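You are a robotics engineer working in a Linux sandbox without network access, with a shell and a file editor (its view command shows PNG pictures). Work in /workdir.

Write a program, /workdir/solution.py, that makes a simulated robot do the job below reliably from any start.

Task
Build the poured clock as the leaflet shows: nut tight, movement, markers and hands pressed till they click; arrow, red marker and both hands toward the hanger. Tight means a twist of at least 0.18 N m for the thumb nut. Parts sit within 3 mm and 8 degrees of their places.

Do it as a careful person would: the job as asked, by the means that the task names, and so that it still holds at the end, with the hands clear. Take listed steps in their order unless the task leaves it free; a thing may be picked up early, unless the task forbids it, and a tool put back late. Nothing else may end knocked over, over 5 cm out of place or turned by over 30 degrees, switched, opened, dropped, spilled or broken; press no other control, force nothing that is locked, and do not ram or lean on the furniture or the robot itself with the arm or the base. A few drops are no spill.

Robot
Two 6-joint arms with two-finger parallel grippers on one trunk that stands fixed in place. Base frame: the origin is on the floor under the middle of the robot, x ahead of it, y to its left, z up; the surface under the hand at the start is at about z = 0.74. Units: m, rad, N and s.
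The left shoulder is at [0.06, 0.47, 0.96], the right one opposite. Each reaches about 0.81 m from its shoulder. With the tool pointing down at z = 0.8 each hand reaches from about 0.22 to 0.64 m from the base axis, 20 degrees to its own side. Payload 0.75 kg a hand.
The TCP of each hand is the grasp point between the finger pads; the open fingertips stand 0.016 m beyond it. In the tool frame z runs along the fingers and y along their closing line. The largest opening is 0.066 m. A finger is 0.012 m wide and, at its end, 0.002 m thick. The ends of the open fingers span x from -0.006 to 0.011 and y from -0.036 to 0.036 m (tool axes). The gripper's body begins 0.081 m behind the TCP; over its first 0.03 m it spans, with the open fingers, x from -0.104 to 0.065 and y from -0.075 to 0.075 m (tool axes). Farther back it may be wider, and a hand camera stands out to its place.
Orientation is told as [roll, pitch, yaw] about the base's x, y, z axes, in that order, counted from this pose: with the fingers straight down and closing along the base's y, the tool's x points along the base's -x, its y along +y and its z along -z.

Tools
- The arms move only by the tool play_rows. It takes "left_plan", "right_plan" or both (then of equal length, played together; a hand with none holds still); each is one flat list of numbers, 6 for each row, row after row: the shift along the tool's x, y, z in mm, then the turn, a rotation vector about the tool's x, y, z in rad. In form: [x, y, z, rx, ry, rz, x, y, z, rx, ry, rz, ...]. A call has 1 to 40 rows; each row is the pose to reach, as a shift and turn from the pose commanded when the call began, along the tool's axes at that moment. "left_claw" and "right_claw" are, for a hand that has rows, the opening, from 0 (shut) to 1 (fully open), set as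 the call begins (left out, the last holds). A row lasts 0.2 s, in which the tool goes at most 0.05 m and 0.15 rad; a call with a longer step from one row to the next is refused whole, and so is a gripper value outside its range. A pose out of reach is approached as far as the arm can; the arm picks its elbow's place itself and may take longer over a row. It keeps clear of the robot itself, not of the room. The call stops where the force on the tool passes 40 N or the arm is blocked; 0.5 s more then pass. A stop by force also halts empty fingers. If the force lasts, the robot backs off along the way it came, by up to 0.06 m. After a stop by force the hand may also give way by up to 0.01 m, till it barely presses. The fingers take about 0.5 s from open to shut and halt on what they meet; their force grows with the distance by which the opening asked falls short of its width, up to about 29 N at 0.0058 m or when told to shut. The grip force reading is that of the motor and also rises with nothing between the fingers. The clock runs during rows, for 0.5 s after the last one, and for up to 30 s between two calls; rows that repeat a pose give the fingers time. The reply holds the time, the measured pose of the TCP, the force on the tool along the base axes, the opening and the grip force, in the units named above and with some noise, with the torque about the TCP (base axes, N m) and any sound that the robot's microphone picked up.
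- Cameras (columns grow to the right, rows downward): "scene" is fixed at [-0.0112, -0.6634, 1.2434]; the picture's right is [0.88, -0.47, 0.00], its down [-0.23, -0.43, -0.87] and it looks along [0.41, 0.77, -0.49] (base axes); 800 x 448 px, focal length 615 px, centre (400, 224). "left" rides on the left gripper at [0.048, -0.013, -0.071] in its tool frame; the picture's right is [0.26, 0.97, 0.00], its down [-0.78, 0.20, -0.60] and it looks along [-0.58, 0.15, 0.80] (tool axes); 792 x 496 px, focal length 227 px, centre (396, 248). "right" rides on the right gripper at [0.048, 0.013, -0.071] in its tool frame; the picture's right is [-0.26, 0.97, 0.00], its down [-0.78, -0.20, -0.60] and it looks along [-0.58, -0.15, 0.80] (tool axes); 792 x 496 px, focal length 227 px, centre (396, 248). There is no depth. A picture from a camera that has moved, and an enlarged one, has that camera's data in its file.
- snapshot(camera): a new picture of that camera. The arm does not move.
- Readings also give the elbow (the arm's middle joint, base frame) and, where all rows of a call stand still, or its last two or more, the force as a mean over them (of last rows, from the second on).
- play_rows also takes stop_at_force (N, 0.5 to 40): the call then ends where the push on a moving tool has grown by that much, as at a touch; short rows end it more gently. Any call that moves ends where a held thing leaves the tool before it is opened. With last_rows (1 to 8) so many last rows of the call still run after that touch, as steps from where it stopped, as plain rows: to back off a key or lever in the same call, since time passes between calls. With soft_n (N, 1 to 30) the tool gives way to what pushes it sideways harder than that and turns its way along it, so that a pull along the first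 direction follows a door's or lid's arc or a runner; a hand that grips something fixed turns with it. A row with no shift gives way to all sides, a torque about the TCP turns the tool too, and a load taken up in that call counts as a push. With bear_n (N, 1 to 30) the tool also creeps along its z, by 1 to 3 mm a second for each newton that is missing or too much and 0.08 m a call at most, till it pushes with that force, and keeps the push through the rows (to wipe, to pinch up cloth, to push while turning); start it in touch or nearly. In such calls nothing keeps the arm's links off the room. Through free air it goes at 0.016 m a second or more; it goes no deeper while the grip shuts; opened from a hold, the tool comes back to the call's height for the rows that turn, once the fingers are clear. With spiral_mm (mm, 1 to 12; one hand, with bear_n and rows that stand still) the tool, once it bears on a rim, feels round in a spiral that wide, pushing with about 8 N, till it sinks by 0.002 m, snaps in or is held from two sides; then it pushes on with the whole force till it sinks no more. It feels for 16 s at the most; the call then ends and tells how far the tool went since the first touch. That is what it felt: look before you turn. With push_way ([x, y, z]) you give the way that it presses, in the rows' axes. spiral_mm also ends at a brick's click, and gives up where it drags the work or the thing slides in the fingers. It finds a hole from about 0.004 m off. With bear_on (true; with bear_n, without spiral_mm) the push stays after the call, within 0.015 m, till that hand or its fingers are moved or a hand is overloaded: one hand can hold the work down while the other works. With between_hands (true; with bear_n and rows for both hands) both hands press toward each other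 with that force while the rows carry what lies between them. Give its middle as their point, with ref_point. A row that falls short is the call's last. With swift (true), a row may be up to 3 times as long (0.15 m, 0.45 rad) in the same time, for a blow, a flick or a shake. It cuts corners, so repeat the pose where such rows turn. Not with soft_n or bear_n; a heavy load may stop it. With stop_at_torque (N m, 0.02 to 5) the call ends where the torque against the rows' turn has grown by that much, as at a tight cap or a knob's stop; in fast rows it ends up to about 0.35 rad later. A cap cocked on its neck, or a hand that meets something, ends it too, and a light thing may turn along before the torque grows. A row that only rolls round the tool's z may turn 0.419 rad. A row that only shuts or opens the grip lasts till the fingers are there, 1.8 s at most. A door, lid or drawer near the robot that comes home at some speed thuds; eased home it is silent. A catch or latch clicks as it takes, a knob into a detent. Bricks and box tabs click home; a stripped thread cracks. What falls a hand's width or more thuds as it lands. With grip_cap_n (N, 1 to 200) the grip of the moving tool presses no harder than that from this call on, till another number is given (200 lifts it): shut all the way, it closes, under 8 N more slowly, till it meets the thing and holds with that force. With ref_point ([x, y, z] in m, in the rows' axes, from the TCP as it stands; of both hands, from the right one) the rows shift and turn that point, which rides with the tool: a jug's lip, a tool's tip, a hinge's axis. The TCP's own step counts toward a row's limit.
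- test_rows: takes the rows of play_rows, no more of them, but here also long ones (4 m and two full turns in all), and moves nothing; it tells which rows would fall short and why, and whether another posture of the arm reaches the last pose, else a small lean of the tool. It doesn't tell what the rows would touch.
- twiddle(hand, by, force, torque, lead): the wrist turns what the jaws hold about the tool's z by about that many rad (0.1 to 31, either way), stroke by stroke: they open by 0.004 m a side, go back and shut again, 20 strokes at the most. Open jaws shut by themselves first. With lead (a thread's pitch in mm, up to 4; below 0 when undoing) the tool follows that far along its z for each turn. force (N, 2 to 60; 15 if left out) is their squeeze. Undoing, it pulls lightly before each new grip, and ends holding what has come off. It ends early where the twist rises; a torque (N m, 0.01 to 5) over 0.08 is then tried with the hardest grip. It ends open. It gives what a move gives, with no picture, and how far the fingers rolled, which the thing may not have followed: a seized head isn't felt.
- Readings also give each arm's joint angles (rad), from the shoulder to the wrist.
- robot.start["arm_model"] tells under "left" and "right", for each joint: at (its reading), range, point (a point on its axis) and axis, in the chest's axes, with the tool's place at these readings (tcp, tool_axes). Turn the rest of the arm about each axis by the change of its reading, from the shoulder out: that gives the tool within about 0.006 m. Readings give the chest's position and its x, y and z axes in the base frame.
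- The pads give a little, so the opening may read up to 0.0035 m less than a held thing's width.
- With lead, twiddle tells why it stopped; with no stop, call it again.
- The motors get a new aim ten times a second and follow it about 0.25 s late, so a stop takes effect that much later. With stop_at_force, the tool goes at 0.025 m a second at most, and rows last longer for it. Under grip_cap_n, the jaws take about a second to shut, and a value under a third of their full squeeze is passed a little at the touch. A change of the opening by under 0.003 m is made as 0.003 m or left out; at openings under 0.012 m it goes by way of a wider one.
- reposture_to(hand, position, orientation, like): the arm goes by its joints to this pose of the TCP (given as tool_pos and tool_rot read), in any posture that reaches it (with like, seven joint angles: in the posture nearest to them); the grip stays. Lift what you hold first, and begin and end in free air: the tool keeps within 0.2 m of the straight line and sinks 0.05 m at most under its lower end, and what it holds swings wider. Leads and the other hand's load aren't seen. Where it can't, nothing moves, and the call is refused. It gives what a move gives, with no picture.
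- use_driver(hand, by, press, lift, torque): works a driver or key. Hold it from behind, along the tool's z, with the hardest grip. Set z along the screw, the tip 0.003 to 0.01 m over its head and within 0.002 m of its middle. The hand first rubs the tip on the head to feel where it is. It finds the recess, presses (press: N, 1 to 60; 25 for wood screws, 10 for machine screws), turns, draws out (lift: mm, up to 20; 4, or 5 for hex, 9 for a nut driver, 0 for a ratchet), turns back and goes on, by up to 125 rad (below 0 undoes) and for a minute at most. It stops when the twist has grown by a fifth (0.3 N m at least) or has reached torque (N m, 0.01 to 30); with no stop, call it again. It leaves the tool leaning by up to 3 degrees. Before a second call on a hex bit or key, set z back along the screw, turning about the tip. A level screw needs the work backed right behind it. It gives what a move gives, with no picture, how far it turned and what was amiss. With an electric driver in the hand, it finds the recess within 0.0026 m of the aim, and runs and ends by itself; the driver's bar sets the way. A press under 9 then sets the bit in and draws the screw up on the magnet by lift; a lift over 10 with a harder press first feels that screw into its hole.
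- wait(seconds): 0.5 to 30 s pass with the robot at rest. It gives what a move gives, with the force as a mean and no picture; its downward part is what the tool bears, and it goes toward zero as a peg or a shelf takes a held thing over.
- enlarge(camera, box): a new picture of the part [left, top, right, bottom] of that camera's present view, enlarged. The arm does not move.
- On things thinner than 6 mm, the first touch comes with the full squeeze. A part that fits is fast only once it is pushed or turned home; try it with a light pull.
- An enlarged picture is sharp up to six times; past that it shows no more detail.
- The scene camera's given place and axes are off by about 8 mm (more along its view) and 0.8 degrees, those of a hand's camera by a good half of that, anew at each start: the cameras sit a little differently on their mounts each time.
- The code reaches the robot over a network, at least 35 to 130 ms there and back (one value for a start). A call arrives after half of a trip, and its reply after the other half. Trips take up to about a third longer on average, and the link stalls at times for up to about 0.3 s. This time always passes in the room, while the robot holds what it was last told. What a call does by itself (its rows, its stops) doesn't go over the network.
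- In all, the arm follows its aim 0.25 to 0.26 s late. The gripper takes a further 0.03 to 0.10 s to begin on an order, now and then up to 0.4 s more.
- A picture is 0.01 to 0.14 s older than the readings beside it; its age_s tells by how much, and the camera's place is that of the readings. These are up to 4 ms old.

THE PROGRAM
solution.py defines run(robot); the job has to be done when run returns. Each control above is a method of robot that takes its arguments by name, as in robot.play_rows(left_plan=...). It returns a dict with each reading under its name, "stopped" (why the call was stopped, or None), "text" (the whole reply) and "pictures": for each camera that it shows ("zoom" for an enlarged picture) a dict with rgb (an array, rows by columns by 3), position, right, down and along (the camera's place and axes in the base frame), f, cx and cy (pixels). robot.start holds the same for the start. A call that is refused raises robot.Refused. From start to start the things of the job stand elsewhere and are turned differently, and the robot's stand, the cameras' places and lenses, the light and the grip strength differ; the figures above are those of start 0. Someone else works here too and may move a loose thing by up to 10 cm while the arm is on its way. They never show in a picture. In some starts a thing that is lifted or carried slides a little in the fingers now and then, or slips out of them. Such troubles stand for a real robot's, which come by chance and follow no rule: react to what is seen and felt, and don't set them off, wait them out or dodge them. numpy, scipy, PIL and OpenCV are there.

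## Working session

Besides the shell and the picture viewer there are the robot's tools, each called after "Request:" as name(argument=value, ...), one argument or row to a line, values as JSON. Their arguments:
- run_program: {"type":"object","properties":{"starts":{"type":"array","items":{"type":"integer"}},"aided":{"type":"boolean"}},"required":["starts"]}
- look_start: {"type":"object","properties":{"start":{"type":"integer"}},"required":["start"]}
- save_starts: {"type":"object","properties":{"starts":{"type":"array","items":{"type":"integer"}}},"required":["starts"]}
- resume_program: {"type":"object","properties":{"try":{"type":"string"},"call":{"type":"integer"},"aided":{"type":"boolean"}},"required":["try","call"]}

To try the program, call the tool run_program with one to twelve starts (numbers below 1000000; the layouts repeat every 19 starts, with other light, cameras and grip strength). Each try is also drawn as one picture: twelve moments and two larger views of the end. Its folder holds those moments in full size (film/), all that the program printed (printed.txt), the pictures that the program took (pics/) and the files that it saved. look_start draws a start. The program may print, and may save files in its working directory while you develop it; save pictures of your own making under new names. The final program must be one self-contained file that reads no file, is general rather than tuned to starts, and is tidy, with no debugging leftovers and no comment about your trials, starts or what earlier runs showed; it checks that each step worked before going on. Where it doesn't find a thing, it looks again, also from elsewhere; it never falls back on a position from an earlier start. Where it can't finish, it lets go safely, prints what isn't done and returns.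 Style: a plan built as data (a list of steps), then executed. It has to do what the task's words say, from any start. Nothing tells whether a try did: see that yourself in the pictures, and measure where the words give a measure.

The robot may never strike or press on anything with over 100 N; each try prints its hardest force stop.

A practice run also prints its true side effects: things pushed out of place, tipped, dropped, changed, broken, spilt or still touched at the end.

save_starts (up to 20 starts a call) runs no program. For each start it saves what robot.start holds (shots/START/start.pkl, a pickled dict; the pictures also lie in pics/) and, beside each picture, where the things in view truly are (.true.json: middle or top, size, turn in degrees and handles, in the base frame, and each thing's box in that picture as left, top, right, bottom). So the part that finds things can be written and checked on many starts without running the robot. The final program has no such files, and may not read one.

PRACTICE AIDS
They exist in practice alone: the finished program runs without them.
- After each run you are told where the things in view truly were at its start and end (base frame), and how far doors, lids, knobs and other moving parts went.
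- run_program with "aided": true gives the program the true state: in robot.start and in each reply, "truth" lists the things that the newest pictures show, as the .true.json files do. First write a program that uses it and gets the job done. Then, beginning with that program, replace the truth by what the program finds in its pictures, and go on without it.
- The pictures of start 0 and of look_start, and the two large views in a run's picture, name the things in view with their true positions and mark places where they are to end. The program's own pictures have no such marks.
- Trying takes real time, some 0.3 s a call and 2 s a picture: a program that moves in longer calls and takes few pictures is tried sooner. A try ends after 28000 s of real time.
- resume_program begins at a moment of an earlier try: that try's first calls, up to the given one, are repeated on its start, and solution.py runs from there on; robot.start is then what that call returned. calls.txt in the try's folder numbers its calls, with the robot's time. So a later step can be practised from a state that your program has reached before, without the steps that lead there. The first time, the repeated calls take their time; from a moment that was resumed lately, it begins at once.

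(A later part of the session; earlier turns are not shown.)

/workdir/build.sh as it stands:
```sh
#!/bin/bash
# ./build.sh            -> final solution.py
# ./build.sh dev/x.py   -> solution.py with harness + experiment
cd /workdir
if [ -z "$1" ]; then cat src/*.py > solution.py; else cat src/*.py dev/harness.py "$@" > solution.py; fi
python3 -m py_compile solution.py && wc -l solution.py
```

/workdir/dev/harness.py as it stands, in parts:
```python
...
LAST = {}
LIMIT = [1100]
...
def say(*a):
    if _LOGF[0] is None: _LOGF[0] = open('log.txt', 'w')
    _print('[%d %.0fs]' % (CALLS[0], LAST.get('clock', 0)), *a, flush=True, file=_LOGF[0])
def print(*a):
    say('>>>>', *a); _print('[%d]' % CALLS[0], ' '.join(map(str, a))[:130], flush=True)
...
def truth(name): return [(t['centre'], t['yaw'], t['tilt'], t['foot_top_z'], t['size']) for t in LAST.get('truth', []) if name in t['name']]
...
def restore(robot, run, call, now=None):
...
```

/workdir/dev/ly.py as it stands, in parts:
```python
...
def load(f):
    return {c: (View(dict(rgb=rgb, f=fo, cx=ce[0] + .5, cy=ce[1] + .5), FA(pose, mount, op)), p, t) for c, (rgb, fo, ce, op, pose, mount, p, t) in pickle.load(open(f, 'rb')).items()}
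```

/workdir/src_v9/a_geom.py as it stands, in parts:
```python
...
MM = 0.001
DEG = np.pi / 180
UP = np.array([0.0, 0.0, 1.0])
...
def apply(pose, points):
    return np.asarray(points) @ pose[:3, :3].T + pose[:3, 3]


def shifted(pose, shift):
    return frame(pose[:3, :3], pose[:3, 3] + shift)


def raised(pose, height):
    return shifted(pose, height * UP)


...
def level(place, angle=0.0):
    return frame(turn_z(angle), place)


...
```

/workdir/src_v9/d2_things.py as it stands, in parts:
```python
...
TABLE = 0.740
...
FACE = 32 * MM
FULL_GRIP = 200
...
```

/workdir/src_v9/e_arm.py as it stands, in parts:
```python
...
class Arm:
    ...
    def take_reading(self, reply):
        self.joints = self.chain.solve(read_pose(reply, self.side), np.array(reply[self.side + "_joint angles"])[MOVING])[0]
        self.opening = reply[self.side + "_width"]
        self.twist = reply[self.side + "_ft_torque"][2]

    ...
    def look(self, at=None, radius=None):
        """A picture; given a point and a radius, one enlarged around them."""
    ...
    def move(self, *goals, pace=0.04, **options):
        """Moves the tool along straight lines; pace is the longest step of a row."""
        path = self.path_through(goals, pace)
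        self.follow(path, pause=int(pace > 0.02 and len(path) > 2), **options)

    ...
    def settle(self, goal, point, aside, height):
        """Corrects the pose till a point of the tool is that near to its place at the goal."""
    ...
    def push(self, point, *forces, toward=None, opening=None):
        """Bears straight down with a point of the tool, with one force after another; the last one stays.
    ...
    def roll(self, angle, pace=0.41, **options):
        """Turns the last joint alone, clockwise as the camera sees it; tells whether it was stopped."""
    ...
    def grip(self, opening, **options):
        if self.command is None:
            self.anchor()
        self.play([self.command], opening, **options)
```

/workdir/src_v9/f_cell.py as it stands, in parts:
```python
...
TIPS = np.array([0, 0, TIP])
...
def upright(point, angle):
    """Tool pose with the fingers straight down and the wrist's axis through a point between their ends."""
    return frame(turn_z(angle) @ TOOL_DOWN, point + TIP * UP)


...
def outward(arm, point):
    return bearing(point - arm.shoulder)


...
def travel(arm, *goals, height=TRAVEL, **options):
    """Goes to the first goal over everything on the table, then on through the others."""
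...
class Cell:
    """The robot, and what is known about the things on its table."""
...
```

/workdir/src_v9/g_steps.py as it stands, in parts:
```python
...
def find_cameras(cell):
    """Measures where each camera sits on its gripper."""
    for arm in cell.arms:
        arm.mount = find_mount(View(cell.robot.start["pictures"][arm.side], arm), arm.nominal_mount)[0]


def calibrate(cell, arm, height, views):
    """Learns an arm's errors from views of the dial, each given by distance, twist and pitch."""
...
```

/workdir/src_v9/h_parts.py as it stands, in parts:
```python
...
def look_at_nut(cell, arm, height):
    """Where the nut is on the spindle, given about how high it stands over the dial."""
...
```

Request:
resume_program(
  try="066_start117",
  call=241,
)

```text
start 117: the program ran to its end; ended at 357 s after 5 calls; force stops 0; side effects: clock washer is still touched; picture: runs/067_start117/film.png
truly, at the start (base frame, m): clock case middle [0.371, 0.112, 0.753], turned 135.0 degrees; poured dial middle [0.472, 0.413, 0.792], turned -94.0 degrees; rubber washer middle [0.44, -0.096, 0.754], turned 92.0 degrees; clock movement middle [0.314, 0.423, 0.771], turned -94.0 degrees; thumb nut middle [0.615, -0.159, 0.744], turned -64.0 degrees; twelve marker middle [0.288, -0.202, 0.75], turned 92.0 degrees; hour marker middle [0.339, -0.252, 0.75], turned 92.0 degrees; hour marker middle [0.285, -0.098, 0.75], turned 92.0 degrees; quarter marker middle [0.336, -0.148, 0.75], turned 92.0 degrees; hour marker middle [0.388, -0.199, 0.75], turned 92.0 degrees; hour marker middle [0.289, -0.254, 0.75], turned 92.0 degrees; quarter marker middle [0.385, -0.095, 0.75], turned 92.0 degrees; hour marker middle [0.286, -0.15, 0.75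], turned 92.0 degrees; hour marker middle [0.338, -0.2, 0.75], turned 92.0 degrees; quarter marker middle [0.389, -0.251, 0.75], turned 92.0 degrees; hour marker middle [0.335, -0.096, 0.75], turned 92.0 degrees
truly, at the end (base frame, m): clock case middle [0.342, 0.074, 0.753], turned -62.0 degrees; poured dial middle [0.321, 0.063, 0.769], turned -61.0 degrees; rubber washer middle [0.321, 0.063, 0.774], turned 101.0 degrees; clock movement middle [0.317, 0.061, 0.775], turned -62.0 degrees; thumb nut middle [0.321, 0.063, 0.78], turned -81.0 degrees; twelve marker middle [0.288, -0.202, 0.75], turned 92.0 degrees; hour marker middle [0.339, -0.252, 0.75], turned 92.0 degrees; hour marker middle [0.285, -0.098, 0.75], turned 92.0 degrees; quarter marker middle [0.336, -0.148, 0.75], turned 92.0 degrees; hour marker middle [0.388, -0.199, 0.75], turned 92.0 degrees; hour marker middle [0.289, -0.254, 0.75], turned 92.0 degrees; quarter marker middle [0.385, -0.095, 0.75], turned 92.0 degrees; hour marker middle [0.286, -0.15, 0.75], turned 92.0 degrees; hour marker middle [0.338, -0.2, 0.75], turned 92.0 degrees; quarter marker middle [0.389, -0.251, 0.75], turned 92.0 degrees; hour marker middle [0.335, -0.096, 0.75], turned 92.0 degrees
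last nip step torque z 0.54 width 0.023 Fz 17.5 j6 2.332
opened torque z 0.07 width 0.0392 Fz 7.0 j6 2.316
free roll torque z 0.11 width 0.0392 Fz 9.1 j6 2.21
free roll torque z 0.09 width 0.0389 Fz 8.8 j6 2.115
free roll torque z 0.12 width 0.0389 Fz 8.5 j6 2.019
free roll torque z 0.14 width 0.0392 Fz 8.1 j6 1.913
```

```bash
cd /workdir && cp solution_clean_v9.py solution.py && cat runs/067_start117/printed.txt
```

```text
last nip step torque z 0.54 width 0.023 Fz 17.5 j6 2.332
opened torque z 0.07 width 0.0392 Fz 7.0 j6 2.316
free roll torque z 0.11 width 0.0392 Fz 9.1 j6 2.21
free roll torque z 0.09 width 0.0389 Fz 8.8 j6 2.115
free roll torque z 0.12 width 0.0389 Fz 8.5 j6 2.019
free roll torque z 0.14 width 0.0392 Fz 8.1 j6 1.913
```

```bash
cd /workdir && cat > dev/twist_probe.py <<'E'
def run(robot):
    z0 = robot.start['left_tool_pos'][2]
    def show(what, r):
        t = {x['name'].split()[-1]: x['yaw'] for x in robot.snapshot(camera='scene').get('truth', [])}
        print('%-8s dz %.1f T %.2f w %.1f Fz %.1f j6 %.2f | nut %s mov %s washer %s' % (what, (r['left_tool_pos'][2] - z0) * 1e3, r['left_ft_torque'][2],
              r['left_width'] * 1e3, r['left_force'][2], r['left_joint angles'][6], t.get('nut'), t.get('movement'), t.get('washer')))
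        return r
    def row(dz=0.0, roll=0.0, **k):
        return robot.play_rows(left_plan=[0, 0, dz, 0, 0, roll], **k)
    r = show('start', robot.start)
    r = row(-12, left_claw=0.6); sunk = 0
    for _ in range(14):
        if r['left_tool_pos'][2] - z0 > 0.004: break
        r = row(-2.5)
    show('raised', r)
    for _ in range(2): show('free', row(roll=0.1))
    show('shut', row(left_claw=0, grip_cap_n=200))
    for _ in range(6):
        r = row(3)
        if r['left_force'][2] > 11: break
    show('pushed', r)
    for _ in range(8): show('rolled', row(roll=0.05))
    row(-12, left_claw=0.6); show('clear', row(-40))
E
cp dev/twist_probe.py solution.py
```

```text
(no output)
```

Request:
resume_program(
  try="066_start117",
  call=241,
  aided=true,
)

```text
start 117: the program ran to its end; ended at 379 s after 45 calls; force stops 0; side effects: none; picture: runs/068_start117/film.png
truly, at the start (base frame, m): clock case middle [0.371, 0.112, 0.753], turned 135.0 degrees; poured dial middle [0.472, 0.413, 0.792], turned -94.0 degrees; rubber washer middle [0.44, -0.096, 0.754], turned 92.0 degrees; clock movement middle [0.314, 0.423, 0.771], turned -94.0 degrees; thumb nut middle [0.615, -0.159, 0.744], turned -64.0 degrees; twelve marker middle [0.288, -0.202, 0.75], turned 92.0 degrees; hour marker middle [0.339, -0.252, 0.75], turned 92.0 degrees; hour marker middle [0.285, -0.098, 0.75], turned 92.0 degrees; quarter marker middle [0.336, -0.148, 0.75], turned 92.0 degrees; hour marker middle [0.388, -0.199, 0.75], turned 92.0 degrees; hour marker middle [0.289, -0.254, 0.75], turned 92.0 degrees; quarter marker middle [0.385, -0.095, 0.75], turned 92.0 degrees; hour marker middle [0.286, -0.15, 0.75], turned 92.0 degrees; hour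 marker middle [0.338, -0.2, 0.75], turned 92.0 degrees; quarter marker middle [0.389, -0.251, 0.75], turned 92.0 degrees; hour marker middle [0.335, -0.096, 0.75], turned 92.0 degrees
truly, at the end (base frame, m): clock case middle [0.328, 0.073, 0.753], turned -58.0 degrees; poured dial middle [0.308, 0.059, 0.77], turned -57.0 degrees; rubber washer middle [0.308, 0.06, 0.774], turned 105.0 degrees; clock movement middle [0.304, 0.057, 0.775], turned -58.0 degrees; thumb nut middle [0.308, 0.06, 0.78], turned -77.0 degrees; twelve marker middle [0.288, -0.202, 0.75], turned 92.0 degrees; hour marker middle [0.339, -0.252, 0.75], turned 92.0 degrees; hour marker middle [0.285, -0.098, 0.75], turned 92.0 degrees; quarter marker middle [0.336, -0.148, 0.75], turned 92.0 degrees; hour marker middle [0.388, -0.199, 0.75], turned 92.0 degrees; hour marker middle [0.289, -0.254, 0.75], turned 92.0 degrees; quarter marker middle [0.385, -0.095, 0.75], turned 92.0 degrees; hour marker middle [0.286, -0.15, 0.75], turned 92.0 degrees; hour marker middle [0.338, -0.2, 0.75], turned 92.0 degrees; quarter marker middle [0.389, -0.251, 0.75], turned 92.0 degrees; hour marker middle [0.335, -0.096, 0.75], turned 92.0 degrees
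start    dz 0.0 T 0.54 w 23.0 Fz 17.5 j6 2.33 | nut -81.0 mov -62.0 washer 101.0
raised   dz 5.1 T 0.07 w 39.2 Fz -4.5 j6 2.31 | nut -80.0 mov -61.0 washer 102.0
free     dz 6.2 T 0.12 w 39.2 Fz -3.9 j6 2.22 | nut -80.0 mov -61.0 washer 102.0
free     dz 6.8 T 0.11 w 39.2 Fz -5.2 j6 2.12 | nut -80.0 mov -61.0 washer 102.0
shut     dz 7.2 T 0.03 w 0.0 Fz -3.7 j6 2.11 | nut -76.0 mov -57.0 washer 106.0
pushed   dz 4.2 T -0.01 w 0.0 Fz 7.2 j6 2.11 | nut -77.0 mov -58.0 washer 105.0
rolled   dz 3.7 T 0.05 w 0.0 Fz 7.3 j6 2.06 | nut -77.0 mov -58.0 washer 105.0
rolled   dz 3.3 T 0.05 w 0.0 Fz 6.2 j6 2.01 | nut -77.0 mov -58.0 washer 105.0
rolled   dz 2.3 T 0.13 w 0.0 Fz 2.7 j6 1.97 | nut -77.0 mov -58.0 washer 105.0
rolled   dz 2.3 T 0.08 w 0.0 Fz 3.8 j6 1.92 | nut -77.0 mov -58.0 washer 105.0
rolled   dz 2.3 T 0.06 w 0.0 Fz 3.8 j6 1.87 | nut -77.0 mov -58.0 washer 105.0
rolled   dz 2.2 T 0.12 w 0.0 Fz 3.2 j6 1.82 | nut -77.0 mov -58.0 washer 105.0
rolled   dz 2.1 T 0.10 w 0.0 Fz 1.4 j6 1.77 | nut -77.0 mov -58.0 washer 105.0
rolled   dz 2.0 T 0.11 w 0.0 Fz 4.2 j6 1.72 | nut -77.0 mov -58.0 washer 105.0
clear    dz 39.1 T 0.09 w 40.0 Fz -4.4 j6 1.71 | nut -77.0 mov -58.0 washer 105.0
```

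```bash
cd /workdir && cp solution_clean_v9.py solution.py && cat runs/068_start117/printed.txt
```

```text
start    dz 0.0 T 0.54 w 23.0 Fz 17.5 j6 2.33 | nut -81.0 mov -62.0 washer 101.0
raised   dz 5.1 T 0.07 w 39.2 Fz -4.5 j6 2.31 | nut -80.0 mov -61.0 washer 102.0
free     dz 6.2 T 0.12 w 39.2 Fz -3.9 j6 2.22 | nut -80.0 mov -61.0 washer 102.0
free     dz 6.8 T 0.11 w 39.2 Fz -5.2 j6 2.12 | nut -80.0 mov -61.0 washer 102.0
shut     dz 7.2 T 0.03 w 0.0 Fz -3.7 j6 2.11 | nut -76.0 mov -57.0 washer 106.0
pushed   dz 4.2 T -0.01 w 0.0 Fz 7.2 j6 2.11 | nut -77.0 mov -58.0 washer 105.0
rolled   dz 3.7 T 0.05 w 0.0 Fz 7.3 j6 2.06 | nut -77.0 mov -58.0 washer 105.0
rolled   dz 3.3 T 0.05 w 0.0 Fz 6.2 j6 2.01 | nut -77.0 mov -58.0 washer 105.0
rolled   dz 2.3 T 0.13 w 0.0 Fz 2.7 j6 1.97 | nut -77.0 mov -58.0 washer 105.0
rolled   dz 2.3 T 0.08 w 0.0 Fz 3.8 j6 1.92 | nut -77.0 mov -58.0 washer 105.0
rolled   dz 2.3 T 0.06 w 0.0 Fz 3.8 j6 1.87 | nut -77.0 mov -58.0 washer 105.0
rolled   dz 2.2 T 0.12 w 0.0 Fz 3.2 j6 1.82 | nut -77.0 mov -58.0 washer 105.0
rolled   dz 2.1 T 0.10 w 0.0 Fz 1.4 j6 1.77 | nut -77.0 mov -58.0 washer 105.0
rolled   dz 2.0 T 0.11 w 0.0 Fz 4.2 j6 1.72 | nut -77.0 mov -58.0 washer 105.0
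clear    dz 39.1 T 0.09 w 40.0 Fz -4.4 j6 1.71 | nut -77.0 mov -58.0 washer 105.0
```

Request:
save_starts(
  starts=[117],
)

```text
shots/117: start.pkl, pics/000_scene.true.json, pics/000_right.true.json, pics/000_left.true.json
```

```bash
cd /workdir && cat > dev/x.py <<'E'
def experiment(robot):
    LIMIT[0] = 1400
    old = restore(robot, '060_start109', 206)
    class First:
        start = pickle.load(open('/workdir/shots/117/start.pkl', 'rb'))
    cell = Cell(First); find_cameras(cell); cell.robot = robot; LAST['cell'] = cell
    for arm in cell.arms: arm.take_reading(robot.start)
    arm = cell.left
    cell.pattern, cell.dial = old.pattern, level([0.321, 0.063, TABLE + FACE], 29 * DEG)
    cell.work = cell.case = cell.dial
    arm.move(raised(arm.tool, 0.05), pace=0.02)
    calibrate(cell, arm, TABLE + FACE, [(0.25, 0, 0), (0.2, 0, 0), (0.17, 0, 0.5), (0.17, 1.2, 0), (0.17, -1.2, 0)])
    def show(what):
        r = LAST['reply']; arm.look(cell.dial[:3, 3], 0.055)
        n, m = truth('nut'), truth('movement')
        say('  %-8s j6 %.2f z %.1f w %.1f Fz %.1f T %.2f | nut %s mov %s rel %s' % (what, arm.joints[5], (apply(arm.tool, TIPS) - cell.dial[:3, 3])[2] / MM, arm.opening / MM,
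            r['left_force'][2], r['left_ft_torque'][2], n and n[0][1], m and m[0][1], n and m and (n[0][1] - m[0][1])))
    travel(arm, upright(cell.dial[:3, 3] + 0.04 * UP, outward(arm, cell.dial[:3, 3]) + 1.0), opening=0.042)
    for _ in range(2): arm.roll(0.1); show('free')
    for force in (10, 14, 14, 14):
        nut = look_at_nut(cell, arm, 4 * MM)
        goal = shifted(arm.tool, nut + 5.5 * MM * UP - apply(arm.tool, TIPS))
        arm.move(goal, pace=0.012, opening=0.036); arm.settle(goal, TIPS, 1 * MM, 0.8 * MM)
        arm.grip(0, grip_cap_n=FULL_GRIP)
        say('TRIAL', force)
        arm.push(TIPS, force); show('pushed')
        for _ in range(4):
            arm.roll(0.06); show('rolled')
        arm.push(TIPS, 0, opening=0.036)
        arm.move(raised(arm.tool, 0.02), pace=0.02)
E
./build.sh dev/x.py; ls shots/117
```

```text
2595 solution.py
pics
start.pkl
```

Request:
resume_program(
  try="066_start117",
  call=244,
  aided=true,
)

```text
start 117: the program ran to its end; ended at 424 s after 83 calls; force stops 0; side effects: none; picture: runs/070_start117/film.png
truly, at the start (base frame, m): clock case middle [0.371, 0.112, 0.753], turned 135.0 degrees; poured dial middle [0.472, 0.413, 0.792], turned -94.0 degrees; rubber washer middle [0.44, -0.096, 0.754], turned 92.0 degrees; clock movement middle [0.314, 0.423, 0.771], turned -94.0 degrees; thumb nut middle [0.615, -0.159, 0.744], turned -64.0 degrees; twelve marker middle [0.288, -0.202, 0.75], turned 92.0 degrees; hour marker middle [0.339, -0.252, 0.75], turned 92.0 degrees; hour marker middle [0.285, -0.098, 0.75], turned 92.0 degrees; quarter marker middle [0.336, -0.148, 0.75], turned 92.0 degrees; hour marker middle [0.388, -0.199, 0.75], turned 92.0 degrees; hour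 marker middle [0.289, -0.254, 0.75], turned 92.0 degrees; quarter marker middle [0.385, -0.095, 0.75], turned 92.0 degrees; hour marker middle [0.286, -0.15, 0.75], turned 92.0 degrees; hour marker middle [0.338, -0.2, 0.75], turned 92.0 degrees; quarter marker middle [0.389, -0.251, 0.75], turned 92.0 degrees; hour marker middle [0.335, -0.096, 0.75], turned 92.0 degrees
truly, at the end (base frame, m): clock case middle [0.342, 0.074, 0.753], turned -62.0 degrees; poured dial middle [0.322, 0.063, 0.769], turned -61.0 degrees; rubber washer middle [0.322, 0.063, 0.774], turned 100.0 degrees; clock movement middle [0.317, 0.061, 0.775], turned -62.0 degrees; thumb nut middle [0.322, 0.063, 0.78], turned -82.0 degrees; twelve marker middle [0.288, -0.202, 0.75], turned 92.0 degrees; hour marker middle [0.339, -0.252, 0.75], turned 92.0 degrees; hour marker middle [0.285, -0.098, 0.75], turned 92.0 degrees; quarter marker middle [0.336, -0.148, 0.75], turned 92.0 degrees; hour marker middle [0.388, -0.199, 0.75], turned 92.0 degrees; hour marker middle [0.289, -0.254, 0.75], turned 92.0 degrees; quarter marker middle [0.385, -0.095, 0.75], turned 92.0 degrees; hour marker middle [0.286, -0.15, 0.75], turned 92.0 degrees; hour marker middle [0.338, -0.2, 0.75], turned 92.0 degrees; quarter marker middle [0.389, -0.251, 0.75], turned 92.0 degrees; hour marker middle [0.335, -0.096, 0.75], turned 92.0 degrees
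[289] end; sim 424 real 134 s
```

```bash
cd /workdir && cp solution_clean_v9.py solution.py && grep -v 'dial \[\|errors\|spot' runs/069_start117/log.txt | cut -c1-150
```

```text
grep: runs/069_start117/log.txt: No such file or directory
```

```bash
cd /workdir && grep -v 'dial \[\|errors\|spot' runs/070_start117/log.txt | cut -c1-150; cmp solution.py solution_clean_v9.py && echo clean
```

```text
[206 0s]    mount [ 1.1 -0.9  2.5] mm [0.  0.2 0.1] deg q0.83
[206 0s]    mount [0.4 3.  2.1] mm [-0.   0.3  0.3] deg q0.99
[221 383s]   free     j6 0.91 z 37.1 w 42.1 Fz 2.0 T 0.11 | nut -81.0 mov -62.0 rel -19.0
[223 384s]   free     j6 0.81 z 36.3 w 42.1 Fz 2.0 T 0.12 | nut -81.0 mov -62.0 rel -19.0
[224 384s]    nut [-0.6  0.7  4.2] twist 0.12
[227 388s] TRIAL 10
[229 388s]   pushed   j6 0.80 z 9.6 w 23.0 Fz 10.6 T -0.05 | nut -81.0 mov -62.0 rel -19.0
[231 389s]   rolled   j6 0.75 z 9.5 w 23.0 Fz 10.6 T 0.30 | nut -81.0 mov -62.0 rel -19.0
[233 390s]   rolled   j6 0.71 z 9.2 w 23.4 Fz 9.5 T 0.45 | nut -81.0 mov -62.0 rel -19.0
[235 391s]   rolled   j6 0.65 z 9.0 w 23.8 Fz 11.6 T 0.54 | nut -81.0 mov -62.0 rel -19.0
[237 392s]   rolled   j6 0.59 z 8.7 w 24.1 Fz 11.9 T 0.48 | nut -81.0 mov -62.0 rel -19.0
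[240 394s]    nut [-0.4  0.8  3.9] twist 0.0
[242 396s] TRIAL 14
[244 397s]   pushed   j6 0.59 z 8.9 w 24.1 Fz 18.2 T 0.05 | nut -81.0 mov -62.0 rel -19.0
[246 398s]   rolled   j6 0.54 z 7.9 w 24.5 Fz 15.5 T 0.35 | nut -82.0 mov -62.0 rel -20.0
[248 398s]   rolled   j6 0.48 z 7.2 w 24.8 Fz 15.2 T 0.28 | nut -82.0 mov -62.0 rel -20.0
[250 399s]   rolled   j6 0.41 z 6.3 w 24.8 Fz 12.0 T 0.29 | nut -82.0 mov -62.0 rel -20.0
[252 400s]   rolled   j6 0.35 z 5.6 w 24.8 Fz 13.6 T 0.26 | nut -82.0 mov -62.0 rel -20.0
[255 402s]    nut [-0.5  0.8  4. ] twist -0.04
[257 404s] TRIAL 14
[259 405s]   pushed   j6 0.35 z 8.4 w 24.8 Fz 17.8 T -0.08 | nut -82.0 mov -62.0 rel -20.0
[261 406s]   rolled   j6 0.30 z 7.4 w 24.8 Fz 16.3 T 0.16 | nut -82.0 mov -62.0 rel -20.0
[263 407s]   rolled   j6 0.25 z 6.5 w 24.8 Fz 15.4 T 0.15 | nut -82.0 mov -62.0 rel -20.0
[265 408s]   rolled   j6 0.18 z 5.6 w 24.5 Fz 12.4 T 0.12 | nut -82.0 mov -62.0 rel -20.0
[267 408s]   rolled   j6 0.12 z 5.3 w 24.1 Fz 12.4 T 0.06 | nut -82.0 mov -62.0 rel -20.0
[270 411s]    nut [-0.5  0.9  4.1] twist -0.06
[277 418s] TRIAL 14
[279 418s]   pushed   j6 0.12 z 7.5 w 23.8 Fz 15.9 T -0.16 | nut -81.0 mov -62.0 rel -19.0
[281 419s]   rolled   j6 0.06 z 6.3 w 23.4 Fz 16.0 T -0.06 | nut -81.0 mov -62.0 rel -19.0
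[283 420s]   rolled   j6 0.01 z 5.4 w 23.0 Fz 15.0 T 0.05 | nut -81.0 mov -62.0 rel -19.0
[285 421s]   rolled   j6 -0.04 z 4.9 w 23.0 Fz 14.5 T 0.31 | nut -81.0 mov -62.0 rel -19.0
[287 422s]   rolled   j6 -0.10 z 4.3 w 23.4 Fz 13.7 T 0.44 | nut -82.0 mov -62.0 rel -20.0
[289 424s] >>>> end; sim 424 real 134 s
clean
```

```bash
cd /workdir && ./build.sh && cmp solution.py solution_clean_v9.py && echo clean && ls runs | grep -E 'start(124|125|126|127|128|129|130|134|139|141|143|160)$'
```

```text
2322 solution.py
clean
```

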